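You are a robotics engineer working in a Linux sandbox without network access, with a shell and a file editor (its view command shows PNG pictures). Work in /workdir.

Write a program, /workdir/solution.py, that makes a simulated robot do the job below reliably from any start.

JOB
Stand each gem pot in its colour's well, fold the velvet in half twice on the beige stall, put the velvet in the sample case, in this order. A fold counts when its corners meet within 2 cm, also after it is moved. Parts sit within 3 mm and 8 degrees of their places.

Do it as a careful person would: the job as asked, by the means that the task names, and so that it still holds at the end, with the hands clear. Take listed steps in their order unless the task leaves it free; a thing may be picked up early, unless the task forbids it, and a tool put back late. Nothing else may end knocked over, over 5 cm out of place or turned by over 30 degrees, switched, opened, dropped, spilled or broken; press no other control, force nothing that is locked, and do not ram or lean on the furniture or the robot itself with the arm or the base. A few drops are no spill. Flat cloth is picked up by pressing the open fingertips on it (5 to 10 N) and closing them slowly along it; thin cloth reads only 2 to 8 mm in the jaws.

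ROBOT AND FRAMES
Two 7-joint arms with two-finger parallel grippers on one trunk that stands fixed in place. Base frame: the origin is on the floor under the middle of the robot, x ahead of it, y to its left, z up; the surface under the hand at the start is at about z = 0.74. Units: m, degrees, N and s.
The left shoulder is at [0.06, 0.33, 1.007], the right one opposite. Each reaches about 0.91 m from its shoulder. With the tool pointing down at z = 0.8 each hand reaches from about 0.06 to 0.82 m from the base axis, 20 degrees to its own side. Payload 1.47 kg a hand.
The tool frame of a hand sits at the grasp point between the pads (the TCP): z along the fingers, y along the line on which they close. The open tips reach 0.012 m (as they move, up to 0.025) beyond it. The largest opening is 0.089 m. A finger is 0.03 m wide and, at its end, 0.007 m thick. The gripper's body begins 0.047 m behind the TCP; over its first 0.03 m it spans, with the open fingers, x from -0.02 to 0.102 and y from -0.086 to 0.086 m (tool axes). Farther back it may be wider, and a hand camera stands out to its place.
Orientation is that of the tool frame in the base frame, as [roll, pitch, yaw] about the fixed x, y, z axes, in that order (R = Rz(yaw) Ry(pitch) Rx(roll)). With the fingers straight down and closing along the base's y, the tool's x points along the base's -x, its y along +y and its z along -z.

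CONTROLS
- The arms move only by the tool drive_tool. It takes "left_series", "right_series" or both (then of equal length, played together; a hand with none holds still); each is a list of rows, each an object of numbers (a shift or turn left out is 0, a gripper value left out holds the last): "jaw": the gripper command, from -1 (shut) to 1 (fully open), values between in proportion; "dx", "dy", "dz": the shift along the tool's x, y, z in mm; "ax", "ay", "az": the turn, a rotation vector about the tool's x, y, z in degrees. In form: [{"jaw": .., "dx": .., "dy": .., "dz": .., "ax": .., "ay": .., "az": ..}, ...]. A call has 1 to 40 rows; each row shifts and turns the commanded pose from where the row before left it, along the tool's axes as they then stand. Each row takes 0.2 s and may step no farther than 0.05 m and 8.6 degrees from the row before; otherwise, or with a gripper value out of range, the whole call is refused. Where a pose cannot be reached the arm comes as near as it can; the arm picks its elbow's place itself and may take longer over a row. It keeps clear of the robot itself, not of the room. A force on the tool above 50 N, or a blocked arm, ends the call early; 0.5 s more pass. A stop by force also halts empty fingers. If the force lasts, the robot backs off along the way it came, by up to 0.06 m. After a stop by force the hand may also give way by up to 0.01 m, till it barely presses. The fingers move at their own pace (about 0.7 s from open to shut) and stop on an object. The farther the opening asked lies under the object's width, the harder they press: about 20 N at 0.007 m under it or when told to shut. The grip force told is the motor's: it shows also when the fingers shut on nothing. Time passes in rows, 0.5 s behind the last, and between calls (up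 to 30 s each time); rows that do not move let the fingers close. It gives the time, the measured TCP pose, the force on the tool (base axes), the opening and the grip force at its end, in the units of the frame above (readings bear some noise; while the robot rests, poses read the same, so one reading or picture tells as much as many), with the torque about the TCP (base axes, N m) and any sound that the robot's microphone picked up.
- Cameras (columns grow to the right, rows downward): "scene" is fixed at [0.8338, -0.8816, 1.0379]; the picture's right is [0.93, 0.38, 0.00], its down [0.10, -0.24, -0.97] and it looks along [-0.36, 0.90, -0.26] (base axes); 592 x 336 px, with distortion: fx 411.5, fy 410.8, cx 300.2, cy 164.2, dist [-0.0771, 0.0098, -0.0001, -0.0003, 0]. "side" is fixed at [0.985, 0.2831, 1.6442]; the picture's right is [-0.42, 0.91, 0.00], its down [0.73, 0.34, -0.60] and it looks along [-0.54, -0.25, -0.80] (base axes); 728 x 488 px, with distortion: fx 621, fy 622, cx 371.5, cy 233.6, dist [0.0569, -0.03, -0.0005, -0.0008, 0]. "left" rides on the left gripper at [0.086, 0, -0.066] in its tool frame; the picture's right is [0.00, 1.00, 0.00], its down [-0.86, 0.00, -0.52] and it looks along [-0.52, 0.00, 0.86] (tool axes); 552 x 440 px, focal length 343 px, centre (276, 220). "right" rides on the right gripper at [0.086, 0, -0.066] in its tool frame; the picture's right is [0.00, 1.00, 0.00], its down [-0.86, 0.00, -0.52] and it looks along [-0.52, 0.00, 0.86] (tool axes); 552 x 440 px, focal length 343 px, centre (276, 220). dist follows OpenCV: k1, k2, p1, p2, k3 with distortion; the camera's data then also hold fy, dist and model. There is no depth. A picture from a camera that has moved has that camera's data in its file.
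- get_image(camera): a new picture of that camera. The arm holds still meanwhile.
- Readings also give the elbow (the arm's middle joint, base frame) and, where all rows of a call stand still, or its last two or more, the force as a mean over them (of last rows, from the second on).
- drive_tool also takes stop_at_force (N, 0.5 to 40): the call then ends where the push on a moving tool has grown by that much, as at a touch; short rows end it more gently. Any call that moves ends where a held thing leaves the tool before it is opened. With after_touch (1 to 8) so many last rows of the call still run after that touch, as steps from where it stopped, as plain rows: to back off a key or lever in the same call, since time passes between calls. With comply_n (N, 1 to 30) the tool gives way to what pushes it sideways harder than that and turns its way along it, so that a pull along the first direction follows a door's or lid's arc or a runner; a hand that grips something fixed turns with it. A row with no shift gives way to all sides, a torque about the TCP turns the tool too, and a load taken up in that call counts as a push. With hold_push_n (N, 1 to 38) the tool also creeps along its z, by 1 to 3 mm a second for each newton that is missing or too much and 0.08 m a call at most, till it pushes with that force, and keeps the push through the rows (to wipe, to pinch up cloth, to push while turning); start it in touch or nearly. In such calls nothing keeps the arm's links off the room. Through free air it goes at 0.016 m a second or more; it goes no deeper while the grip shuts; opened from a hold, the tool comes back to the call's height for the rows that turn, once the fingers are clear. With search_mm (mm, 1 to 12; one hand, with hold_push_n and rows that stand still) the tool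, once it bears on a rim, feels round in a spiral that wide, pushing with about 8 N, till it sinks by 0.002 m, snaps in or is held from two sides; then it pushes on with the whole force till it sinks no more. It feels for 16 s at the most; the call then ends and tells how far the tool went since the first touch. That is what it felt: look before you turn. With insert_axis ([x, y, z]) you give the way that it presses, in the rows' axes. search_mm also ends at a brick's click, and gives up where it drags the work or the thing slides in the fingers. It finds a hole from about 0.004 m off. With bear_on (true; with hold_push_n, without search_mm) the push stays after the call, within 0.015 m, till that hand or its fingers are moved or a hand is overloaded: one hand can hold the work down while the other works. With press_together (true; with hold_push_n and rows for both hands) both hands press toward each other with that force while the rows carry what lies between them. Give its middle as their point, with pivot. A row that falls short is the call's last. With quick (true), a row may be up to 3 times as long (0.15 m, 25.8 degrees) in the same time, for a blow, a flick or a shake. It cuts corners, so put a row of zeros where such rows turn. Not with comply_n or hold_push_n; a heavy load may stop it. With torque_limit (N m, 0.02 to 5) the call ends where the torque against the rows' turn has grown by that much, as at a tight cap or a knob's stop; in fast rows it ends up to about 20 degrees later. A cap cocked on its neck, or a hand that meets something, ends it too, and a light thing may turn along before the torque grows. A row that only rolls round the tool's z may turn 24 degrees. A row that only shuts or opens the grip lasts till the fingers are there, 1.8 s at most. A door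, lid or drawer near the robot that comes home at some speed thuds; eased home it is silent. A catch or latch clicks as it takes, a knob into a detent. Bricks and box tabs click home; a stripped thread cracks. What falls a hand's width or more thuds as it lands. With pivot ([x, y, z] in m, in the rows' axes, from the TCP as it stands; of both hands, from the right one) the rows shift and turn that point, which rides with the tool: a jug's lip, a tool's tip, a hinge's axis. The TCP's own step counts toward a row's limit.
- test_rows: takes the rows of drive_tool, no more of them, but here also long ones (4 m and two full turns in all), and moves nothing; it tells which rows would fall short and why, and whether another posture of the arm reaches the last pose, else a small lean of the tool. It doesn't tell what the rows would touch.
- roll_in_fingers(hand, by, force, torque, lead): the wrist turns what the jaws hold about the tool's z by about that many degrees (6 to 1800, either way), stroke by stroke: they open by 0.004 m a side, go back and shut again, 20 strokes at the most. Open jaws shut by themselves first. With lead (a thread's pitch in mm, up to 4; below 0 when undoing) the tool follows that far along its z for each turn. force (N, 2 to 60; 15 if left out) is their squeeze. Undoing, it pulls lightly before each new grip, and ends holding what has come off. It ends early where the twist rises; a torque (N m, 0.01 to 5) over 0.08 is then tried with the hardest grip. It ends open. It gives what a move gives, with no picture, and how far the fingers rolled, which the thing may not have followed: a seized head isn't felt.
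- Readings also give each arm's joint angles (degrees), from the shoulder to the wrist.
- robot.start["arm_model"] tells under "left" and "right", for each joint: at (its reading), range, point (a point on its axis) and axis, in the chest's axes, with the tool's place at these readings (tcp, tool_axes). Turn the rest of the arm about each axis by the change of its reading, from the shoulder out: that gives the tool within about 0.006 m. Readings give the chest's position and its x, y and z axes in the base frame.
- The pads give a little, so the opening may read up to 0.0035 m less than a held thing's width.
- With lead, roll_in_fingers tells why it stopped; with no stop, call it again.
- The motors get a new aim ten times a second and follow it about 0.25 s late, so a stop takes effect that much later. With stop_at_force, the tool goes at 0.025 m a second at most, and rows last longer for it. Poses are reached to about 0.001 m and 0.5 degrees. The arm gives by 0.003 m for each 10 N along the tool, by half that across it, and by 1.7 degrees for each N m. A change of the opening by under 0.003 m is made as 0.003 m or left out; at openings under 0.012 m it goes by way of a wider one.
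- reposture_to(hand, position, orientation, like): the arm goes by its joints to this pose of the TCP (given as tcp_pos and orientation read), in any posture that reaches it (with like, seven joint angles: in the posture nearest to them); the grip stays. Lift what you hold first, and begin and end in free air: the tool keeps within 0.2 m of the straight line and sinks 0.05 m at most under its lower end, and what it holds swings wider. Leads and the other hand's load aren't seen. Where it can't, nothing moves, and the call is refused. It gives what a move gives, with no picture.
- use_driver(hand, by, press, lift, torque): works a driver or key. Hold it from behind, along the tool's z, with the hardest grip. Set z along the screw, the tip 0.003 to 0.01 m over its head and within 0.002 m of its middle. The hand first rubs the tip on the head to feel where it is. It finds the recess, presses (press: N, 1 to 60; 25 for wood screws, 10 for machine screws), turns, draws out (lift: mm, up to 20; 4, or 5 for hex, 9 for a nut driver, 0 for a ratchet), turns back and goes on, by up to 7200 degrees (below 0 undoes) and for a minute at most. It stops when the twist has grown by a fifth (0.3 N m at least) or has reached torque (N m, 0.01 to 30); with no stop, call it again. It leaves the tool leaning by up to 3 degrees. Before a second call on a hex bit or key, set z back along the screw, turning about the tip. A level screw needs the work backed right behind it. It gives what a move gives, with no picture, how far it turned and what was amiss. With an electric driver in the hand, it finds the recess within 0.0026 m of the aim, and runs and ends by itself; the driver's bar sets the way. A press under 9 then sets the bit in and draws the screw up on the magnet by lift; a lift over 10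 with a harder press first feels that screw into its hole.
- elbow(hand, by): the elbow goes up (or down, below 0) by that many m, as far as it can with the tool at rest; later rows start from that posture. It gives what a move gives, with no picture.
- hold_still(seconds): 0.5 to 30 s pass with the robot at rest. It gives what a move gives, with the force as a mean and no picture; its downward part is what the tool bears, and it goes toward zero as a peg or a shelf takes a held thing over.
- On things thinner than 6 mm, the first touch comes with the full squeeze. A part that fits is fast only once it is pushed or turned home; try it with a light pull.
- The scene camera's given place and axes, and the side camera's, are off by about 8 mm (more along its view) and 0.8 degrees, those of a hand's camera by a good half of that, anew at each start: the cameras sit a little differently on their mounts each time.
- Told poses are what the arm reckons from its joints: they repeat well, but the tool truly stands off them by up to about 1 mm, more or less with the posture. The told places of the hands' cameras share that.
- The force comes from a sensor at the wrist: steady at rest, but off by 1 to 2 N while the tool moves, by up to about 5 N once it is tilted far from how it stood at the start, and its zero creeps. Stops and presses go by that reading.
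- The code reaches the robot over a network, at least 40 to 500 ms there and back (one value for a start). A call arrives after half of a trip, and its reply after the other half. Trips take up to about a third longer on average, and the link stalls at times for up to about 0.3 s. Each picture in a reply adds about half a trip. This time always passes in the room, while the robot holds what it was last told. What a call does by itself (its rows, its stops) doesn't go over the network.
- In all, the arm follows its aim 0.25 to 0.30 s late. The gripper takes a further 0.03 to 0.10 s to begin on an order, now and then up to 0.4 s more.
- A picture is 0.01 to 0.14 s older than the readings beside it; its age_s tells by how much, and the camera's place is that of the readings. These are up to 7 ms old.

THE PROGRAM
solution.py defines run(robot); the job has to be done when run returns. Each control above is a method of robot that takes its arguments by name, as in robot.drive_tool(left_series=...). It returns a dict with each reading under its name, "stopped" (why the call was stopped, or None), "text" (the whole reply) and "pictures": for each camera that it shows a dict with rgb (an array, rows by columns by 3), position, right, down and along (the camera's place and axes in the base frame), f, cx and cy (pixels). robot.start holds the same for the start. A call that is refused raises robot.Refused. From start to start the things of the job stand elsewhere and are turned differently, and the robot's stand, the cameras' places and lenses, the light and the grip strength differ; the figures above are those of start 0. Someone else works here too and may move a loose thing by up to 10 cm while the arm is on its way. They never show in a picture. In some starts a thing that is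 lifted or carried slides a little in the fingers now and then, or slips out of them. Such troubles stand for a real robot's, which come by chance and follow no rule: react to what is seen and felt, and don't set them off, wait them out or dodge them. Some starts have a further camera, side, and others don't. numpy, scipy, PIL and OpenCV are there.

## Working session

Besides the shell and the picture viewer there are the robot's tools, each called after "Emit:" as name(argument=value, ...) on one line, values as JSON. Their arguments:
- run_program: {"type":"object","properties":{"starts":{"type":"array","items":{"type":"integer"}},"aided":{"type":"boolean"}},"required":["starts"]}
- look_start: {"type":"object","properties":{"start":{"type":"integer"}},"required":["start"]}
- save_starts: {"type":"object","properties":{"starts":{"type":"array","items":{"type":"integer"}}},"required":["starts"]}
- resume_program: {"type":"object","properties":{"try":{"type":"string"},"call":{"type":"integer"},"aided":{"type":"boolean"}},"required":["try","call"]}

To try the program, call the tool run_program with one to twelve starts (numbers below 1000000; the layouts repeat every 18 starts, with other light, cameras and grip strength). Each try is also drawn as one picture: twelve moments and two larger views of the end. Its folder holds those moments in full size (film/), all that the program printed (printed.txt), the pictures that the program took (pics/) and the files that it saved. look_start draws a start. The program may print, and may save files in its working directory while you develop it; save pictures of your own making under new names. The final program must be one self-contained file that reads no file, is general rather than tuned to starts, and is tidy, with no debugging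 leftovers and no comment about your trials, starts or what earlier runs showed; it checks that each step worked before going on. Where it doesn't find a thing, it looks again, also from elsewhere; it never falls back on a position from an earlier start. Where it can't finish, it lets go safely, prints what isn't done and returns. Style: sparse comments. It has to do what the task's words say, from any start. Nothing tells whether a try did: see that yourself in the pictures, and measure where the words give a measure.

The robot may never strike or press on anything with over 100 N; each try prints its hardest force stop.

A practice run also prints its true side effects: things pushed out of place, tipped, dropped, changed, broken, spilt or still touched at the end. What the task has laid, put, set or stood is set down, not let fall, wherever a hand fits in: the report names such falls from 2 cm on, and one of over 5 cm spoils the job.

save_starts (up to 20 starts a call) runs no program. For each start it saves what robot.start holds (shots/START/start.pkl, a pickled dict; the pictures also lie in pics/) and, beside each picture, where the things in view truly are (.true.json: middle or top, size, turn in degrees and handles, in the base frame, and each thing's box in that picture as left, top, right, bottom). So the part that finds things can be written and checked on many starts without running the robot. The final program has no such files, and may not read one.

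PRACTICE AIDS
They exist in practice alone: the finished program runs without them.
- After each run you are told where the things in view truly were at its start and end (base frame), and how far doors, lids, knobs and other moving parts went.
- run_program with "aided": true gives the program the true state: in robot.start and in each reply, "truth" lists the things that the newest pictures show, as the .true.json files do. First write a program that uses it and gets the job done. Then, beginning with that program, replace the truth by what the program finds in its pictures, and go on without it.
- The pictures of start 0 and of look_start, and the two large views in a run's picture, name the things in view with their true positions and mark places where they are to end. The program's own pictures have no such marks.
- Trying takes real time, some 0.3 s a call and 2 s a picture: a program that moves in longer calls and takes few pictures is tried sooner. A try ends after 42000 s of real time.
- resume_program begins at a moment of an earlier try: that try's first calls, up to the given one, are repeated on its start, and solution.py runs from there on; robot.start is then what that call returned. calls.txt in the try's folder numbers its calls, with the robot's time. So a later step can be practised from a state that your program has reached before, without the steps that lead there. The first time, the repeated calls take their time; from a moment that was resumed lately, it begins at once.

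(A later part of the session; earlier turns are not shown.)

Emit:
run_program(starts=[2010,2011,2012,2013,2014,2015,2016,2017,2018,2019,2020,2021])

```text
start 2010: the program ran to its end; ended at 533 s after 233 calls; force stops 0; side effects: none; picture: runs/068_start2010/film.png
truly, at the start (base frame, m): red gem pot middle [0.531, -0.157, 0.757], turned -53.0 degrees; yellow gem pot middle [0.364, -0.097, 0.757], turned -3.0 degrees; green gem pot middle [0.422, -0.102, 0.757], turned 77.0 degrees; blue gem pot middle [0.418, -0.191, 0.757], turned 154.0 degrees; black gem pot middle [0.568, -0.096, 0.757], turned -64.0 degrees; velvet middle [0.459, 0.165, 0.74], its own corners [[0.295, 0.335, 0.741], [0.292, 0.011, 0.741], [0.615, 0.002, 0.742], [0.618, 0.325, 0.741]], 100% lying open; beige stall top [0.535, -0.04, 0.74], turned -90.0 degrees; sample case top [0.43, -0.355, 0.746], turned -90.0 degrees; sample case middle [0.398, -0.355, 0.755], turned -90.0 degrees; bracelet roll middle [0.82, -0.43, 0.776], turned -89.0 degrees
truly, at the end (base frame, m): red gem pot middle [0.287, -0.259, 0.763], turned -53.0 degrees; yellow gem pot middle [0.288, -0.307, 0.763], turned -4.0 degrees; green gem pot middle [0.287, -0.353, 0.763], turned 2.0 degrees; blue gem pot middle [0.288, -0.401, 0.763], turned 153.0 degrees; black gem pot middle [0.287, -0.449, 0.763], turned -63.0 degrees; velvet middle [0.43, -0.354, 0.749], its own corners [[0.353, -0.274, 0.751], [0.356, -0.28, 0.747], [0.354, -0.273, 0.748], [0.359, -0.275, 0.75]], 26% lying open; beige stall top [0.535, -0.04, 0.74], turned -90.0 degrees; sample case top [0.43, -0.354, 0.746], turned -90.0 degrees; sample case middle [0.398, -0.354, 0.755], turned -90.0 degrees

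start 2011: the program ran to its end; ended at 458 s after 191 calls; force stops 0; side effects: none; picture: runs/068_start2011/film.png
truly, at the start (base frame, m): red gem pot middle [0.412, -0.092, 0.757], turned -159.0 degrees; yellow gem pot middle [0.388, 0.006, 0.757], turned -83.0 degrees; green gem pot middle [0.476, -0.086, 0.757], turned 120.0 degrees; blue gem pot middle [0.577, -0.032, 0.757], turned 16.0 degrees; black gem pot middle [0.601, -0.134, 0.757], turned 156.0 degrees; velvet middle [0.43, 0.221, 0.74], its own corners [[0.241, 0.363, 0.741], [0.288, 0.043, 0.741], [0.608, 0.084, 0.742], [0.561, 0.404, 0.741]], 100% lying open; beige stall top [0.585, 0.01, 0.74], turned -90.0 degrees; sample case top [0.48, -0.305, 0.746], turned -90.0 degrees; sample case middle [0.448, -0.305, 0.755], turned -90.0 degrees
truly, at the end (base frame, m): red gem pot middle [0.338, -0.211, 0.763], turned -159.0 degrees; yellow gem pot middle [0.337, -0.257, 0.763], turned -82.0 degrees; green gem pot middle [0.337, -0.306, 0.763], turned 121.0 degrees; blue gem pot middle [0.338, -0.352, 0.763], turned 16.0 degrees; black gem pot middle [0.337, -0.399, 0.763], turned 155.0 degrees; velvet middle [0.478, -0.306, 0.75], its own corners [[0.402, -0.231, 0.752], [0.399, -0.235, 0.747], [0.4, -0.223, 0.749], [0.405, -0.233, 0.749]], 28% lying open; beige stall top [0.585, 0.01, 0.74], turned -90.0 degrees; sample case top [0.48, -0.305, 0.746], turned -90.0 degrees; sample case middle [0.448, -0.305, 0.755], turned -90.0 degrees

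start 2012: the program ran to its end; ended at 414 s after 192 calls; force stops 0; side effects: none; picture: runs/068_start2012/film.png
truly, at the start (base frame, m): red gem pot middle [0.548, -0.095, 0.757], turned -148.0 degrees; yellow gem pot middle [0.379, -0.052, 0.757], turned 45.0 degrees; green gem pot middle [0.478, 0.017, 0.757], turned -8.0 degrees; blue gem pot middle [0.395, 0.032, 0.757], turned 175.0 degrees; black gem pot middle [0.573, -0.002, 0.757], turned -45.0 degrees; velvet middle [0.469, 0.314, 0.74], its own corners [[0.378, 0.532, 0.741], [0.257, 0.232, 0.741], [0.554, 0.105, 0.742], [0.675, 0.405, 0.741]], 100% lying open; beige stall top [0.585, 0.06, 0.74], turned -90.0 degrees; sample case top [0.48, -0.255, 0.746], turned -90.0 degrees; sample case middle [0.448, -0.255, 0.755], turned -90.0 degrees
truly, at the end (base frame, m): red gem pot middle [0.337, -0.16, 0.763], turned -148.0 degrees; yellow gem pot middle [0.338, -0.208, 0.763], turned 46.0 degrees; green gem pot middle [0.337, -0.255, 0.763], turned -8.0 degrees; blue gem pot middle [0.336, -0.302, 0.763], turned 174.0 degrees; black gem pot middle [0.337, -0.348, 0.763], turned -45.0 degrees; velvet middle [0.48, -0.254, 0.75], its own corners [[0.405, -0.175, 0.751], [0.403, -0.182, 0.747], [0.401, -0.176, 0.749], [0.409, -0.177, 0.749]], 27% lying open; beige stall top [0.585, 0.06, 0.74], turned -90.0 degrees; sample case top [0.48, -0.255, 0.746], turned -90.0 degrees; sample case middle [0.448, -0.255, 0.755], turned -90.0 degrees

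start 2013: the program ran to its end; ended at 431 s after 197 calls; force stops 0; side effects: none; picture: runs/068_start2013/film.png
truly, at the start (base frame, m): red gem pot middle [0.466, -0.101, 0.757], turned -51.0 degrees; yellow gem pot middle [0.445, -0.166, 0.757], turned 130.0 degrees; green gem pot middle [0.353, -0.092, 0.757], turned 88.0 degrees; blue gem pot middle [0.326, -0.035, 0.757], turned 72.0 degrees; black gem pot middle [0.55, -0.117, 0.757], turned -51.0 degrees; velvet middle [0.403, 0.168, 0.74], its own corners [[0.25, 0.348, 0.741], [0.227, 0.025, 0.741], [0.548, -0.004, 0.742], [0.571, 0.318, 0.741]], 100% lying open; beige stall top [0.535, -0.04, 0.74], turned -90.0 degrees; sample case top [0.43, -0.355, 0.746], turned -90.0 degrees; sample case middle [0.398, -0.355, 0.755], turned -90.0 degrees
truly, at the end (base frame, m): red gem pot middle [0.287, -0.26, 0.763], turned -49.0 degrees; yellow gem pot middle [0.288, -0.307, 0.763], turned 130.0 degrees; green gem pot middle [0.287, -0.354, 0.763], turned 88.0 degrees; blue gem pot middle [0.287, -0.401, 0.763], turned 72.0 degrees; black gem pot middle [0.287, -0.448, 0.763], turned -50.0 degrees; velvet middle [0.429, -0.355, 0.75], its own corners [[0.349, -0.278, 0.752], [0.353, -0.28, 0.747], [0.352, -0.274, 0.749], [0.357, -0.277, 0.749]], 27% lying open; beige stall top [0.535, -0.04, 0.74], turned -90.0 degrees; sample case top [0.43, -0.355, 0.746], turned -90.0 degrees; sample case middle [0.398, -0.355, 0.755], turned -90.0 degrees

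start 2014: the program ran to its end; ended at 439 s after 213 calls; force stops 0; side effects: none; picture: runs/068_start2014/film.png
truly, at the start (base frame, m): red gem pot middle [0.765, -0.116, 0.757], turned 177.0 degrees; yellow gem pot middle [0.702, -0.055, 0.757], turned -60.0 degrees; green gem pot middle [0.598, -0.038, 0.757], turned -23.0 degrees; blue gem pot middle [0.571, -0.097, 0.757], turned -174.0 degrees; black gem pot middle [0.5, -0.081, 0.757], turned 59.0 degrees; velvet middle [0.617, 0.24, 0.74], its own corners [[0.425, 0.378, 0.741], [0.479, 0.059, 0.741], [0.799, 0.108, 0.742], [0.744, 0.426, 0.741]], 100% lying open; beige stall top [0.735, 0.01, 0.74], turned -90.0 degrees; sample case top [0.63, -0.305, 0.746], turned -90.0 degrees; sample case middle [0.598, -0.305, 0.755], turned -90.0 degrees
truly, at the end (base frame, m): red gem pot middle [0.487, -0.211, 0.763], turned 84.0 degrees; yellow gem pot middle [0.487, -0.257, 0.763], turned -81.0 degrees; green gem pot middle [0.487, -0.304, 0.763], turned -23.0 degrees; blue gem pot middle [0.488, -0.351, 0.763], turned -172.0 degrees; black gem pot middle [0.487, -0.398, 0.763], turned 59.0 degrees; velvet middle [0.629, -0.302, 0.75], its own corners [[0.552, -0.223, 0.752], [0.553, -0.23, 0.747], [0.551, -0.223, 0.749], [0.558, -0.224, 0.749]], 28% lying open; beige stall top [0.735, 0.01, 0.74], turned -90.0 degrees; sample case top [0.63, -0.305, 0.746], turned -90.0 degrees; sample case middle [0.598, -0.305, 0.755], turned -90.0 degrees

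start 2015: the program ran to its end; ended at 514 s after 302 calls; force stops 0; side effects: none; picture: runs/068_start2015/film.png
truly, at the start (base frame, m): red gem pot middle [0.493, -0.046, 0.757], turned 62.0 degrees; yellow gem pot middle [0.39, -0.025, 0.757], turned 92.0 degrees; green gem pot middle [0.594, -0.034, 0.757], turned -29.0 degrees; blue gem pot middle [0.445, 0.013, 0.757], turned -120.0 degrees; black gem pot middle [0.614, 0.036, 0.757], turned 121.0 degrees; velvet middle [0.574, 0.282, 0.74], its own corners [[0.436, 0.473, 0.741], [0.387, 0.154, 0.741], [0.705, 0.099, 0.742], [0.754, 0.418, 0.741]], 100% lying open; beige stall top [0.685, 0.06, 0.74], turned -90.0 degrees; sample case top [0.58, -0.255, 0.746], turned -90.0 degrees; sample case middle [0.548, -0.255, 0.755], turned -90.0 degrees; bracelet roll middle [0.97, -0.33, 0.776], turned -89.0 degrees
truly, at the end (base frame, m): red gem pot middle [0.435, -0.161, 0.763], turned 63.0 degrees; yellow gem pot middle [0.435, -0.208, 0.767], turned 106.0 degrees; green gem pot middle [0.434, -0.256, 0.763], turned -30.0 degrees; blue gem pot middle [0.445, 0.013, 0.757], turned -120.0 degrees; black gem pot middle [0.614, 0.036, 0.757], turned 121.0 degrees; velvet middle [0.574, 0.282, 0.74], its own corners [[0.436, 0.473, 0.741], [0.387, 0.154, 0.741], [0.705, 0.099, 0.742], [0.754, 0.418, 0.741]], 100% lying open; beige stall top [0.685, 0.06, 0.74], turned -90.0 degrees; sample case top [0.577, -0.255, 0.746], turned -90.0 degrees; sample case middle [0.545, -0.255, 0.755], turned -90.0 degrees
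Not done: standing the gem pots in their wells, the first fold, the second fold, putting the velvet in the case (the yellow pot could not be stood in its well).

start 2016: the program ran to its end; ended at 491 s after 224 calls; force stops 0; side effects: none; picture: runs/068_start2016/film.png
truly, at the start (base frame, m): red gem pot middle [0.438, -0.116, 0.757], turned 13.0 degrees; yellow gem pot middle [0.518, -0.004, 0.757], turned 174.0 degrees; green gem pot middle [0.558, -0.113, 0.757], turned 95.0 degrees; blue gem pot middle [0.67, -0.032, 0.757], turned -133.0 degrees; black gem pot middle [0.489, -0.057, 0.757], turned 158.0 degrees; velvet middle [0.636, 0.237, 0.74], its own corners [[0.438, 0.367, 0.741], [0.506, 0.05, 0.741], [0.823, 0.112, 0.742], [0.755, 0.428, 0.741]], 100% lying open; beige stall top [0.735, 0.01, 0.74], turned -90.0 degrees; sample case top [0.63, -0.305, 0.746], turned -90.0 degrees; sample case middle [0.598, -0.305, 0.755], turned -90.0 degrees
truly, at the end (base frame, m): red gem pot middle [0.488, -0.211, 0.763], turned 13.0 degrees; yellow gem pot middle [0.487, -0.258, 0.763], turned 174.0 degrees; green gem pot middle [0.488, -0.304, 0.763], turned 95.0 degrees; blue gem pot middle [0.488, -0.352, 0.763], turned -133.0 degrees; black gem pot middle [0.488, -0.398, 0.763], turned 159.0 degrees; velvet middle [0.629, -0.304, 0.75], its own corners [[0.548, -0.223, 0.751], [0.555, -0.235, 0.747], [0.55, -0.229, 0.748], [0.554, -0.227, 0.749]], 26% lying open; beige stall top [0.735, 0.01, 0.74], turned -90.0 degrees; sample case top [0.63, -0.305, 0.746], turned -90.0 degrees; sample case middle [0.598, -0.305, 0.755], turned -90.0 degrees

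start 2017: the program ran to its end; ended at 444 s after 196 calls; force stops 0; side effects: none; picture: runs/068_start2017/film.png
truly, at the start (base frame, m): red gem pot middle [0.37, -0.108, 0.757], turned 71.0 degrees; yellow gem pot middle [0.388, -0.017, 0.757], turned 141.0 degrees; green gem pot middle [0.284, -0.004, 0.757], turned -135.0 degrees; blue gem pot middle [0.645, -0.116, 0.757], turned -135.0 degrees; black gem pot middle [0.588, -0.078, 0.757], turned 169.0 degrees; velvet middle [0.49, 0.246, 0.74], its own corners [[0.351, 0.437, 0.741], [0.303, 0.117, 0.741], [0.622, 0.063, 0.742], [0.669, 0.383, 0.741]], 100% lying open; beige stall top [0.585, 0.01, 0.74], turned -90.0 degrees; sample case top [0.48, -0.305, 0.746], turned -90.0 degrees; sample case middle [0.448, -0.305, 0.755], turned -90.0 degrees; bracelet roll middle [0.87, -0.38, 0.776], turned -89.0 degrees
truly, at the end (base frame, m): red gem pot middle [0.337, -0.21, 0.763], turned 71.0 degrees; yellow gem pot middle [0.338, -0.258, 0.763], turned 141.0 degrees; green gem pot middle [0.336, -0.304, 0.763], turned -135.0 degrees; blue gem pot middle [0.336, -0.351, 0.763], turned -136.0 degrees; black gem pot middle [0.337, -0.399, 0.763], turned 169.0 degrees; velvet middle [0.479, -0.304, 0.75], its own corners [[0.404, -0.227, 0.752], [0.401, -0.23, 0.747], [0.401, -0.224, 0.748], [0.409, -0.227, 0.749]], 27% lying open; beige stall top [0.585, 0.01, 0.74], turned -90.0 degrees; sample case top [0.48, -0.305, 0.746], turned -90.0 degrees; sample case middle [0.448, -0.305, 0.755], turned -90.0 degrees

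start 2018: the program ran to its end; ended at 106 s after 59 calls; force stops 0; side effects: none; picture: runs/068_start2018/film.png
truly, at the start (base frame, m): red gem pot middle [0.62, -0.119, 0.757], turned -50.0 degrees; yellow gem pot middle [0.426, -0.132, 0.757], turned -62.0 degrees; green gem pot middle [0.451, 0.004, 0.757], turned -163.0 degrees; blue gem pot middle [0.722, -0.057, 0.757], turned -49.0 degrees; black gem pot middle [0.51, -0.049, 0.757], turned 79.0 degrees; velvet middle [0.549, 0.227, 0.74], its own corners [[0.398, 0.408, 0.741], [0.371, 0.086, 0.741], [0.693, 0.053, 0.742], [0.719, 0.376, 0.741]], 100% lying open; beige stall top [0.635, 0.01, 0.74], turned -90.0 degrees; sample case top [0.53, -0.305, 0.746], turned -90.0 degrees; sample case middle [0.498, -0.305, 0.755], turned -90.0 degrees
truly, at the end (base frame, m): red gem pot middle [0.62, -0.119, 0.757], turned -50.0 degrees; yellow gem pot middle [0.426, -0.132, 0.757], turned -62.0 degrees; green gem pot middle [0.451, 0.004, 0.757], turned -163.0 degrees; blue gem pot middle [0.722, -0.057, 0.757], turned -49.0 degrees; black gem pot middle [0.51, -0.049, 0.757], turned 79.0 degrees; velvet middle [0.549, 0.227, 0.74], its own corners [[0.398, 0.408, 0.741], [0.371, 0.086, 0.741], [0.693, 0.053, 0.742], [0.719, 0.376, 0.741]], 100% lying open; beige stall top [0.635, 0.01, 0.74], turned -90.0 degrees; sample case top [0.53, -0.305, 0.746], turned -90.0 degrees; sample case middle [0.498, -0.305, 0.755], turned -90.0 degrees
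Not done: standing the gem pots in their wells, the first fold, the second fold, putting the velvet in the case (the hand cameras could not be calibrated).

start 2019: the program ran to its end; ended at 510 s after 257 calls; force stops 0; side effects: none; picture: runs/068_start2019/film.png
truly, at the start (base frame, m): red gem pot middle [0.69, -0.01, 0.757], turned -22.0 degrees; yellow gem pot middle [0.434, -0.118, 0.757], turned -145.0 degrees; green gem pot middle [0.633, -0.008, 0.757], turned -17.0 degrees; blue gem pot middle [0.638, -0.117, 0.757], turned 22.0 degrees; black gem pot middle [0.579, -0.045, 0.757], turned 1.0 degrees; velvet middle [0.672, 0.196, 0.74], its own corners [[0.459, 0.299, 0.741], [0.568, -0.006, 0.741], [0.874, 0.097, 0.742], [0.765, 0.401, 0.741]], 100% lying open; beige stall top [0.735, 0.01, 0.74], turned -90.0 degrees; sample case top [0.63, -0.305, 0.746], turned -90.0 degrees; sample case middle [0.598, -0.305, 0.755], turned -90.0 degrees
truly, at the end (base frame, m): red gem pot middle [0.488, -0.211, 0.763], turned -82.0 degrees; yellow gem pot middle [0.488, -0.257, 0.763], turned -145.0 degrees; green gem pot middle [0.488, -0.306, 0.763], turned -11.0 degrees; blue gem pot middle [0.487, -0.352, 0.763], turned 22.0 degrees; black gem pot middle [0.488, -0.399, 0.763], turned 1.0 degrees; velvet middle [0.63, -0.304, 0.75], its own corners [[0.551, -0.224, 0.752], [0.557, -0.235, 0.747], [0.552, -0.228, 0.748], [0.556, -0.226, 0.749]], 26% lying open; beige stall top [0.735, 0.01, 0.74], turned -90.0 degrees; sample case top [0.63, -0.305, 0.746], turned -90.0 degrees; sample case middle [0.598, -0.305, 0.755], turned -90.0 degrees

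start 2020: the program ran to its end; ended at 494 s after 212 calls; force stops 0; side effects: none; picture: runs/068_start2020/film.png
truly, at the start (base frame, m): red gem pot middle [0.43, -0.083, 0.757], turned 94.0 degrees; yellow gem pot middle [0.666, -0.091, 0.757], turned -141.0 degrees; green gem pot middle [0.595, -0.114, 0.757], turned -28.0 degrees; blue gem pot middle [0.551, -0.055, 0.757], turned 0.0 degrees; black gem pot middle [0.426, -0.005, 0.757], turned -85.0 degrees; velvet middle [0.501, 0.251, 0.74], its own corners [[0.323, 0.407, 0.741], [0.346, 0.084, 0.741], [0.669, 0.101, 0.742], [0.645, 0.424, 0.741]], 100% lying open; beige stall top [0.635, 0.01, 0.74], turned -90.0 degrees; sample case top [0.53, -0.305, 0.746], turned -90.0 degrees; sample case middle [0.498, -0.305, 0.755], turned -90.0 degrees
truly, at the end (base frame, m): red gem pot middle [0.388, -0.21, 0.763], turned 94.0 degrees; yellow gem pot middle [0.388, -0.257, 0.763], turned -142.0 degrees; green gem pot middle [0.388, -0.305, 0.763], turned -28.0 degrees; blue gem pot middle [0.388, -0.352, 0.763], turned -1.0 degrees; black gem pot middle [0.388, -0.4, 0.763], turned -85.0 degrees; velvet middle [0.531, -0.304, 0.75], its own corners [[0.451, -0.227, 0.752], [0.456, -0.23, 0.747], [0.454, -0.224, 0.748], [0.46, -0.225, 0.75]], 27% lying open; beige stall top [0.635, 0.01, 0.74], turned -90.0 degrees; sample case top [0.53, -0.305, 0.746], turned -90.0 degrees; sample case middle [0.498, -0.305, 0.755], turned -90.0 degrees

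start 2021: the program ran to its end; ended at 390 s after 194 calls; force stops 0; side effects: none; picture: runs/068_start2021/film.png
truly, at the start (base frame, m): red gem pot middle [0.539, -0.222, 0.757], turned 74.0 degrees; yellow gem pot middle [0.559, -0.149, 0.757], turned -112.0 degrees; green gem pot middle [0.618, -0.131, 0.757], turned 157.0 degrees; blue gem pot middle [0.465, -0.108, 0.757], turned 157.0 degrees; black gem pot middle [0.389, -0.224, 0.757], turned -34.0 degrees; velvet middle [0.428, 0.125, 0.74], its own corners [[0.261, 0.292, 0.741], [0.264, -0.031, 0.741], [0.586, -0.035, 0.742], [0.584, 0.288, 0.741]], 100% lying open; beige stall top [0.585, -0.09, 0.74], turned -90.0 degrees; sample case top [0.48, -0.405, 0.746], turned -90.0 degrees; sample case middle [0.448, -0.405, 0.755], turned -90.0 degrees
truly, at the end (base frame, m): red gem pot middle [0.338, -0.312, 0.763], turned 75.0 degrees; yellow gem pot middle [0.337, -0.358, 0.763], turned -112.0 degrees; green gem pot middle [0.337, -0.405, 0.763], turned 156.0 degrees; blue gem pot middle [0.337, -0.452, 0.763], turned 157.0 degrees; black gem pot middle [0.337, -0.499, 0.763], turned -34.0 degrees; velvet middle [0.48, -0.404, 0.75], its own corners [[0.402, -0.324, 0.752], [0.403, -0.333, 0.747], [0.4, -0.328, 0.748], [0.408, -0.327, 0.749]], 27% lying open; beige stall top [0.585, -0.09, 0.74], turned -90.0 degrees; sample case top [0.48, -0.405, 0.746], turned -90.0 degrees; sample case middle [0.448, -0.405, 0.755], turned -90.0 degrees
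```

```bash
cd /workdir; ls; ls runs | tail -30; ls runs/068_start2018 runs/068_start2018/pics runs/068_start2015 runs/068_start2015/pics; cat runs/068_start2018/printed.txt; cat runs/068_start2015/printed.txt
```

```text
__pycache__
dev
pics
runs
shots
solution.py
src
start0
064_start1014
065_start203
066_start1009
066_start1012
066_start1014
066_start1015
066_start1018
066_start1020
066_start203
066_start227
067_start1012
067_start1015
067_start1018
067_start1021
067_start1022
067_start1024
067_start203
067_start227
068_start2010
068_start2011
068_start2012
068_start2013
068_start2014
068_start2015
068_start2016
068_start2017
068_start2018
068_start2019
068_start2020
068_start2021
runs/068_start2015:
calls.txt
film
film.png
pics
printed.txt
solution.py

runs/068_start2015/pics:
000_left.json
000_left.png
000_right.json
000_right.png
000_scene.json
000_scene.png
000_side.json
000_side.png
004_left.json
004_left.png
007_left.json
007_left.png
011_left.json
011_left.png
015_right.json
015_right.png
017_right.json
017_right.png
021_right.json
021_right.png
024_right.json
024_right.png
027_right.json
027_right.png
029_right.json
029_right.png
032_left.json
032_left.png
037_right.json
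037_right.png
043_right.json
043_right.png
056_right.json
056_right.png
067_right.json
067_right.png
070_right.json
070_right.png
072_right.json
072_right.png
075_right.json
075_right.png
077_right.json
077_right.png
079_right.json
079_right.png
083_right.json
083_right.png
088_right.json
088_right.png
099_right.json
099_right.png
104_right.json
104_right.png
115_right.json
115_right.png
117_right.json
117_right.png
119_right.json
119_right.png
122_right.json
122_right.png
124_right.json
124_right.png
126_right.json
126_right.png
136_right.json
136_right.png
138_right.json
138_right.png
140_right.json
140_right.png
142_right.json
142_right.png
144_right.json
144_right.png
147_right.json
147_right.png
156_right.json
156_right.png
158_right.json
158_right.png
161_right.json
161_right.png
163_right.json
163_right.png
165_right.json
165_right.png
167_right.json
167_right.png
176_right.json
176_right.png
179_right.json
179_right.png
181_right.json
181_right.png
183_right.json
183_right.png
185_right.json
185_right.png
187_right.json
187_right.png
196_right.json
196_right.png
199_right.json
199_right.png
201_right.json
201_right.png
203_right.json
203_right.png
205_right.json
205_right.png
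207_right.json
207_right.png
216_right.json
216_right.png
218_right.json
218_right.png
220_right.json
220_right.png
223_right.json
223_right.png
225_right.json
225_right.png
227_right.json
227_right.png
236_right.json
236_right.png
238_right.json
238_right.png
240_right.json
240_right.png
242_right.json
242_right.png
244_right.json
244_right.png
246_right.json
246_right.png
255_right.json
255_right.png
257_right.json
257_right.png
259_right.json
259_right.png
262_right.json
262_right.png
264_right.json
264_right.png
266_right.json
266_right.png
275_right.json
275_right.png
277_right.json
277_right.png
279_right.json
279_right.png
281_right.json
281_right.png
283_right.json
283_right.png
285_right.json
285_right.png
294_right.json
294_right.png
296_right.json
296_right.png
298_right.json
298_right.png
300_right.json
300_right.png
302_right.json
302_right.png
304_right.json
304_right.png
313_right.json
313_right.png
315_right.json
315_right.png
317_right.json
317_right.png
319_right.json
319_right.png
321_right.json
321_right.png
323_right.json
323_right.png
332_right.json
332_right.png
334_right.json
334_right.png
336_right.json
336_right.png
338_right.json
338_right.png
341_right.json
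341_right.png
343_right.json
343_right.png

runs/068_start2018:
calls.txt
film
film.png
pics
printed.txt
solution.py

runs/068_start2018/pics:
000_left.json
000_left.png
000_right.json
000_right.png
000_scene.json
000_scene.png
000_side.json
000_side.png
004_left.json
004_left.png
007_left.json
007_left.png
011_left.json
011_left.png
015_right.json
015_right.png
018_right.json
018_right.png
021_right.json
021_right.png
025_right.json
025_right.png
028_left.json
028_left.png
031_left.json
031_left.png
035_left.json
035_left.png
039_right.json
039_right.png
041_right.json
041_right.png
045_right.json
045_right.png
049_right.json
049_right.png
052_left.json
052_left.png
055_left.json
055_left.png
059_left.json
059_left.png
062_right.json
062_right.png
065_right.json
065_right.png
069_right.json
069_right.png
073_right.json
073_right.png
Not done: standing the gem pots in their wells, the first fold, the second fold, putting the velvet in the case (the hand cameras could not be calibrated).
Not done: standing the gem pots in their wells, the first fold, the second fold, putting the velvet in the case (the yellow pot could not be stood in its well).
```

```bash
cd /workdir; cat src/a_head.py src/b_rig.py src/c_view.py
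```

```text
"""Stands the gem pots in their wells, folds the velvet twice and lays it in the sample case."""
import contextlib
import itertools

import cv2
import numpy as np
from scipy import ndimage
from scipy.optimize import least_squares, linear_sum_assignment
from scipy.spatial.transform import Rotation as Rot

HANDS = ('left', 'right')
SIDE = {'left': 1, 'right': -1}
TABLE = 0.74
OPEN = 0.089
UP = np.array([0., 0., 1.])
CAM_AT = np.array([0.086, 0., -0.066])
CAM_AXES = Rot.from_matrix([[0, -0.854, -0.52], [1, 0, 0], [0, -0.52, 0.854]])


class Trouble(Exception):
    pass


# ---------------------------------------------------------------- geometry

def unit(v):
    v = np.asarray(v, float)
    return v / np.linalg.norm(v)


def at(p, z=0.):
    return np.array([p[0], p[1], z], float)


def heading(v):
    return float(np.degrees(np.arctan2(v[1], v[0])))


def toward(angle):
    return np.array([np.cos(np.radians(angle)), np.sin(np.radians(angle)), 0.])


def wrap(angle, period=360):
    return (angle + period / 2) % period - period / 2


def gap(p, q):
    return float(np.hypot(p[0] - q[0], p[1] - q[1]))


def spin(angle):
    return Rot.from_euler('z', angle, degrees=True)


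def pointing(yaw, lean=0., way=None):
    """Tool pointing down with its camera side toward yaw; the fingertips lean toward way."""
    axis = toward((yaw if way is None else way) - 90)
    return Rot.from_rotvec(lean * axis, degrees=True) * spin(yaw) * Rot.from_euler('x', 180, degrees=True)


def tip_length(width):
    """How far the fingertips stand beyond the TCP; they swing on 55 mm links."""
    return np.sqrt(0.055 ** 2 - (width / 2 - 0.0085) ** 2) - 0.0292


def by_tips(p, R, width=0.):
    return np.asarray(p) - R.apply([0, 0, tip_length(width)])


def viewpoint(target, yaw, lean, distance):
    R = pointing(yaw, lean)
    return at(target, TABLE) - distance * (R * CAM_AXES).apply(UP) - R.apply(CAM_AT), R

# ---------------------------------------------------------------- moving

class Arm:
    """Kinematics of one arm, for choosing poses and postures that it can take."""

    def __init__(self, model, chest):
        self.zero, self.limits = np.radians(model['at']), np.radians(model['range'])
        self.points, self.tcp = np.array(model['point']) + chest, np.array(model['tcp']) + chest
        self.axes = np.array([unit(a) for a in model['axis']])
        self.tool = np.array(model['tool_axes']).T
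        self.shoulder = self.points[0]

    def forward(self, q):
        R, t, points, axes = np.eye(3), np.zeros(3), [], []
        turns = Rot.from_rotvec(self.axes * (q - self.zero)[:, None]).as_matrix()
        for point, axis, turn in zip(self.points, self.axes, turns):
            points.append(R @ point + t)
            axes.append(R @ axis)
            t, R = t + R @ (point - turn @ point), R @ turn
        return R @ self.tcp + t, R @ self.tool, np.array(points), np.array(axes)

    def solve(self, p, R):
        """Joint angles for a pose, with the elbow up as far as may be; None if out of reach."""
        R = R.as_matrix()
        wrist = p - 0.25 * R[:, 2] - self.shoulder
        if np.linalg.norm(wrist) > 0.697:
            return None
        for swivel in (0, 0.6, -0.6):
            q = np.array([self.axes[0][2] * np.arctan2(wrist[1], wrist[0]) - swivel, 0.2, swivel, 2, 0, 0.9, 0])
            _, now, _, axes = self.forward(q)
            q[6] = np.arctan2(np.cross(now[:, 0], R[:, 0]) @ axes[6], now[:, 0] @ R[:, 0])
            for step in range(50):
                tcp, now, points, axes = self.forward(q)
                miss = np.r_[p - tcp, 0.3 * Rot.from_matrix(R @ now.T).as_rotvec()]
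                if np.linalg.norm(miss) < 2e-4:
                    return np.degrees(q)
                keep = 0.1 * (step < 25)
                J = np.vstack([np.cross(axes, tcp - points).T, 0.3 * axes.T, keep * np.eye(7)[2]])
                d = np.linalg.solve(J.T @ J + 1e-4 * np.eye(7), J.T @ np.r_[miss, keep * (swivel - q[2])])
                q = np.clip(q + d * 0.4 / max(np.abs(d).max(), 0.4), self.limits[:, 0] + 0.05, self.limits[:, 1] - 0.05)
        return None


class Rig:
    """The robot, moved by poses in the base frame."""

    HIGH = TABLE + 0.13
    PARKED = {hand: np.array([0.36, side * 0.55, TABLE + 0.25]) for hand, side in SIDE.items()}

    def __init__(self, robot):
        self.robot, self.state = robot, robot.start
        if 'left_tcp_pos' not in self.state: self.state = robot.hold_still(seconds=0.5)  #D
        chest = np.array(self.state['chest position'])
        self.arms = {h: Arm(robot.start['arm_model'][h], chest) for h in HANDS}
        self.aim = {h: self.pose(h) for h in HANDS}
        self.asked = dict.fromkeys(HANDS, OPEN)
        self.mounts = {h: np.zeros(6) for h in HANDS}

    def pose(self, hand):
        return (np.array(self.state[hand + '_tcp_pos']),
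                Rot.from_euler('xyz', self.state[hand + '_orientation'], degrees=True))

    def width(self, hand):
        return max(self.state[hand + '_width'], 0.)

    def load(self, hand):
        return np.array([self.state[hand + '_wrist_force'], self.state[hand + '_moment']])

    def holds(self, hand):
        return self.width(hand) > 1.2 * self.asked[hand] + 0.0012

    def reaches(self, hand, p, R):
        return self.arms[hand].solve(p, R) is not None

    @staticmethod
    def row(shift=(0, 0, 0), turn=(0, 0, 0), width=None):
        row = dict(zip(('dx', 'dy', 'dz', 'ax', 'ay', 'az'), map(float, [*np.multiply(shift, 1000), *turn])))
        if width is not None:
            row['jaw'] = float(np.clip(2 * width / OPEN - 1, -1, 1))
        return row

    def drive(self, rows, **options):
        """Plays the rows and tells why they were stopped, if they were."""
        self.state = self.robot.drive_tool(**{h + '_series': r for h, r in rows.items()}, **options)
        for hand in rows:
            p, R = self.aim[hand]
            for r in rows[hand]:
                p = p + R.apply([r['dx'], r['dy'], r['dz']]) / 1000
                R = R * Rot.from_rotvec([r['ax'], r['ay'], r['az']], degrees=True)
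                if 'jaw' in r:
                    self.asked[hand] = (r['jaw'] + 1) / 2 * OPEN
            q, S = self.pose(hand)
            astray = np.linalg.norm(p - q) > 0.006 or (R.inv() * S).magnitude() > 0.04
            self.aim[hand] = (q, S) if astray or self.state['stopped'] or 'hold_push_n' in options else (p, R)
            open('log.txt', 'a').write(f"{self.state['time']} {hand} {len(rows[hand])} {mm(q)} {mm(q - p, 1)} {mm(self.width(hand))} {options}\n")  #D
            if np.linalg.norm(p - q) > 0.009 and not options: print('   astray', hand, mm(p), mm(q - p), round(np.degrees((R.inv() * S).magnitude()), 1))  #D
        if self.state['stopped'] and 'stop_at_force' not in options: print('   STOP', self.state['time'], self.state['stopped'][:110])  #D
        if 'passed its limit' in (self.state['stopped'] or ''):
            raise Trouble('a hand ran into something')
        return self.state['stopped']

    def follow(self, stations, step=0.04, turn=8., **options):
        """Straight from station to station; each maps hands to (place, attitude[, opening])."""
        last = dict(self.aim)
        rows = {h: [] for h in stations[0]}
        for station in stations:
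            moves = {h: (s[0] - last[h][0], (last[h][1].inv() * s[1]).as_rotvec(degrees=True)) for h, s in station.items()}
            n = int(max(max(np.linalg.norm(d) / step, np.linalg.norm(a) / turn) for d, a in moves.values())) + 1
            for h, (d, a) in moves.items():
                for k in range(n):
                    R = last[h][1] * Rot.from_rotvec(a * k / n, degrees=True)
                    rows[h].append(self.row(R.inv().apply(d / n), a / n, *station[h][2:]))
                last[h] = station[h][:2]
        for k in range(0, max(map(len, rows.values())), 40):
            if self.drive({h: r[k:k + 40] for h, r in rows.items()}, **options):
                break
        return self.state['stopped']

    def move(self, hand, *stations, **options):
        return self.follow([{hand: s} for s in stations], **options)

    def grip(self, hands, width, rows=2):
        return self.drive({h: [self.row(width=width)] * rows for h in hands})

    def trim(self, poses, within=0.0006):
        """Takes out what the arms are left off by after a move."""
        for _ in range(2):
            if all(gap(self.pose(h)[0], p) < within for h, (p, _) in poses.items()):
                break
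            self.aim.update({h: (self.pose(h)[0], self.aim[h][1]) for h in poses})
            self.follow([poses])
        self.aim.update({h: (self.pose(h)[0], self.aim[h][1]) for h in poses})

    def rise(self, hand, z=HIGH):
        for _ in range(2):
            p, R = self.aim[hand]
            if p[2] < z - 0.01:
                self.move(hand, (at(p, z), R))

    def reposture(self, hand, p, R, joints):
        """Where the robot finds no way to the pose, it is asked again from nearer to the hand's own side."""
        for _ in range(3):
            try:
                self.state = self.robot.reposture_to(hand=hand, position=p.tolist(), like=joints.tolist(),
                                                     orientation=R.as_euler('xyz', degrees=True).tolist())
                return
            except self.robot.Refused:
                print('   refused', hand, mm(p), 'from', mm(self.aim[hand][0]))  #D
                q, S = self.aim[hand]
                self.move(hand, (q + 0.2 * (self.PARKED[hand] - q), S))

    def travel(self, hand, p, R, width=OPEN):
        """Takes a hand to a pose by way of free air, into a good posture; an empty one opens to this width."""
        over = at(p, max(p[2], self.HIGH))
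        joints = self.arms[hand].solve(over, R)
        if joints is None:
            return False
        self.rise(hand)
        self.reposture(hand, over, R, joints)
        arrived = np.linalg.norm(self.pose(hand)[0] - over) < 0.006
        if not arrived: print('   travel short', hand, mm(over), self.state['stopped'])  #D
        self.aim[hand] = (over, R) if arrived else self.pose(hand)
        if self.holds(hand) or abs(self.width(hand) - width) < 0.003:
            width = None
        if arrived and (p[2] < self.HIGH or width):
            return not self.move(hand, (p, R, width), (p, R, width))
        return arrived

    def park(self, hand):
        if gap(self.aim[hand][0], self.PARKED[hand]) > 0.02:
            self.travel(hand, self.PARKED[hand], pointing(SIDE[hand] * 60))

    def set_down(self, hand):
        """Lowers what the hand holds till it touches, and lets go."""
        if self.holds(hand):
            p, R = self.aim[hand]
            self.move(hand, (at(p, min(p[2], TABLE + 0.028)), R), step=0.003, stop_at_force=3)
            self.move(hand, *[(*self.aim[hand], self.width(hand) + w) for w in (0.003, 0.003, 0.007, 0.013)])

    def withdraw(self):
        for hand in HANDS:
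            with contextlib.suppress(Trouble, self.robot.Refused):
                self.set_down(hand)
        for hand in HANDS:
            with contextlib.suppress(Trouble, self.robot.Refused):
                self.park(hand)

    def picture(self, camera):
        picture = self.robot.get_image(camera=camera)['pictures'][camera]
        if camera in HANDS:
            return View(picture, camera, self.width(camera), self.mounts[camera])
        return View(picture)

    def look(self, hand, target, yaw, lean, distance):
        """A picture with the target in its middle, from this side or the nearest that can be reached."""
        for turn, tilt in ((0, 0), (0, -12), (0, 12), (30, 0), (-30, 0), (60, 0), (-60, 0), (-yaw, 45 - lean)):
            p, R = viewpoint(target, yaw + turn, lean + tilt, distance)
            if np.linalg.norm(p - self.aim[hand][0]) < 0.005 or self.travel(hand, p, R):
                return [self.picture(hand)]
        return []

    def look_round(self, hand, target, distance):
        """Up to three pictures of the target from well apart."""
        views = []
        for yaw, lean in ((-90, 0), (0, 0), (90, 0), (45, 58), (-45, 58), (0, 30), (-140, 0), (140, 0)):
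            p, R = viewpoint(target, yaw, lean, distance)
            apart = all(np.linalg.norm(p + R.apply(CAM_AT) - view.eye) > 0.4 * distance for view in views)
            if len(views) < 3 and apart and self.travel(hand, p, R):
                views.append(self.picture(hand))
        return views

# ---------------------------------------------------------------- cameras

class Grid:
    """A level raster whose rows run along x and columns along y."""

    def __init__(self, middle, half, cell):
        self.cell = cell
        self.origin = np.asarray(middle[:2], float) - half
        self.shape = tuple(np.round(2 * np.broadcast_to(half, 2) / cell).astype(int) + 1)

    def place(self, index):
        return self.origin + np.asarray(index) * self.cell

    def index(self, p):
        return (np.asarray(p)[..., :2] - self.origin) / self.cell

    def points(self, z):
        xy = self.place(np.moveaxis(np.indices(self.shape), 0, -1))
        return np.dstack([xy, np.full(self.shape, z)])


class View:
    """A picture with its camera; mount is the camera's shift and turn in its own axes."""

    def __init__(self, picture, hand=None, width=OPEN, mount=np.zeros(6)):
        self.rgb = np.asarray(picture['rgb'], np.float32)
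        self.hand, self.width, self.shades = hand, width, None
        self.f = np.array([picture['f'], picture.get('fy', picture['f'])])
        self.centre = np.array([picture['cx'], picture['cy']]) - 0.5
        self.dist = picture.get('dist', np.zeros(5))
        axes = np.array([picture[k] for k in ('right', 'down', 'along')]).T
        self.told = np.array(picture['position'], float), Rot.from_matrix(axes)
        self.correct(mount)
        self.clear = self.past_fingers()

    def correct(self, mount):
        p, R = self.told
        self.eye = p + R.apply(mount[:3])
        self.axes = (R * Rot.from_rotvec(mount[3:])).as_matrix()

    def project(self, points):
        q = (np.asarray(points) - self.eye) @ self.axes
        xy = np.clip(q[..., :2] / np.maximum(q[..., 2:], 1e-3), -1.2, 1.2)
        r2 = np.minimum((xy ** 2).sum(-1, keepdims=True), 1.2)
        return xy * (1 + self.dist[0] * r2 + self.dist[1] * r2 ** 2) * self.f + self.centre

    def hit(self, pixels, z):
        xy = (np.asarray(pixels, float) - self.centre) / self.f
        ray = np.concatenate([xy, np.ones_like(xy[..., :1])], -1) @ self.axes.T
        return self.eye + ray * (z - self.eye[2]) / ray[..., 2:]

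    def past_fingers(self):
        """The pixels that the hand's own fingers don't hide."""
        mask = np.ones(self.rgb.shape[:2], np.uint8)
        if self.hand is None:
            return mask
        p, R = self.told
        w, end = self.width / 2, tip_length(self.width)
        for side in (1, -1):
            for out, z in ((0.008, (end, end - 0.03)), (0.016, (end - 0.018, end - 0.05)),
                           (0.03, (end - 0.036, end - 0.07)), (0.06, (end - 0.05, end - 0.07))):
                box = np.array(list(itertools.product((-0.017, 0.017), (side * w, side * (w + out)), z)))
                pixels = self.project(p + (R * CAM_AXES.inv()).apply(box - CAM_AT))
                cv2.fillConvexPoly(mask, cv2.convexHull(pixels.astype(np.int32)), 0)
        return cv2.erode(mask, np.ones((13, 13), np.uint8))

    def sample(self, points, image=None):
        """The picture's values at a 2-D array of points, and which of them it shows."""
        uv = self.project(points).astype(np.float32)
        values = cv2.remap(self.rgb if image is None else image, uv, None, cv2.INTER_LINEAR,
                           borderMode=cv2.BORDER_REPLICATE)
        return values, cv2.remap(self.clear, uv, None, cv2.INTER_NEAREST) > 0


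def blur(image, sigma):
    return cv2.GaussianBlur(np.asarray(image, np.float32), (0, 0), sigma)


def tint(rgb):
    """Red and blue against green, as logarithms: the same in light and shade."""
    log = np.log(np.asarray(rgb, np.float32) + 8)
    return log[..., [0, 2]] - log[..., [1]]


def felt_tint(rgb, seen):
    t = tint(blur(rgb, 1.5))[seen]
    beige = t[(t[:, 0] > -0.06) & (t[:, 0] < 0.3) & (t[:, 1] < -0.03) & (t[:, 1] > -0.6)]
    return np.median(beige, 0) if len(beige) > 200 else np.array([0.12, -0.28])


def peak(score):
    i = np.array(np.unravel_index(np.argmax(score), score.shape))
    fine = i.astype(float)
    for k, step in enumerate(np.eye(2, dtype=int)):
        if 0 < i[k] < score.shape[k] - 1:
            a, b, c = score[tuple(i - step)], score[tuple(i)], score[tuple(i + step)]
            fine[k] += 0.5 * (a - c) / min(a - 2 * b + c, -1e-9)
    return fine, float(score[tuple(i)])


def felt_matches(views, grid, avoid, reach, half=14):
    """Pairs of pixels that show the same spot of the stall's mottled felt."""
    points = grid.points(TABLE)
    maps = []
    for view in views:
        rgb, seen = view.sample(points)
        seen &= np.linalg.norm(points - view.eye, axis=-1) < 1.7 * (view.eye[2] - TABLE)
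        seen &= np.linalg.norm(tint(blur(rgb, 1.5)) - felt_tint(rgb, seen), axis=-1) < 0.15
        seen &= ~avoid(points)
        grey = np.log(rgb.mean(-1) + 8)
        mottle = np.clip(blur(grey, 1) - blur(grey, 5), -0.08, 0.08) * seen
        maps.append((mottle, ndimage.minimum_filter(seen, 2 * half + 5)))
    rim = half + reach
    matches = []
    for a, b in itertools.combinations(range(len(views)), 2):
        both = maps[a][1] & maps[b][1]
        found = []
        for i, j in np.argwhere(both[rim:-rim:half, rim:-rim:half]) * half + rim:
            score = cv2.matchTemplate(maps[b][0][i - rim:i + rim + 1, j - rim:j + rim + 1],
                                      maps[a][0][i - half:i + half + 1, j - half:j + half + 1], cv2.TM_CCOEFF_NORMED)
            where, best = peak(score)
            if best > 0.65 and np.abs(where - reach).max() < reach:
                found.append([views[a].project(points[i, j]),
                              views[b].project(points[i, j] + at((where - reach) * grid.cell))])
        if len(found) >= 3:
            matches.append((views[a], views[b], np.array(found)))
    return matches


def fit_mounts(views, middle, avoid):
    """How each hand's camera really sits: all its views must agree on the felt."""
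    scale = np.tile([0.003] * 3 + [0.006] * 3, 2)
    x = np.zeros(12)

    def apply(x):
        mounts = dict(zip(HANDS, (x * scale).reshape(2, 6)))
        for view in views:
            view.correct(mounts[view.hand])
        return mounts

    def misfit(x):
        apply(x)
        parts = [(a.hit(uv[:, 0], TABLE) - b.hit(uv[:, 1], TABLE))[:, :2].ravel() / 0.001 for a, b, uv in matches]
        return np.concatenate([0.3 * x] + [np.arcsinh(r) / (1 + np.abs(r) / 30) * np.sqrt(20 / (len(r) + 20)) for r in parts])

    for reach in (20, 4):
        matches = felt_matches(views, Grid(middle, (0.39, 0.66), 0.0015), avoid, reach)
        x = least_squares(misfit, x).x
        mounts = apply(x)
    support = {h: sum(a.hand == b.hand == h for a, b, _ in matches) for h in HANDS}
    return mounts, support
```

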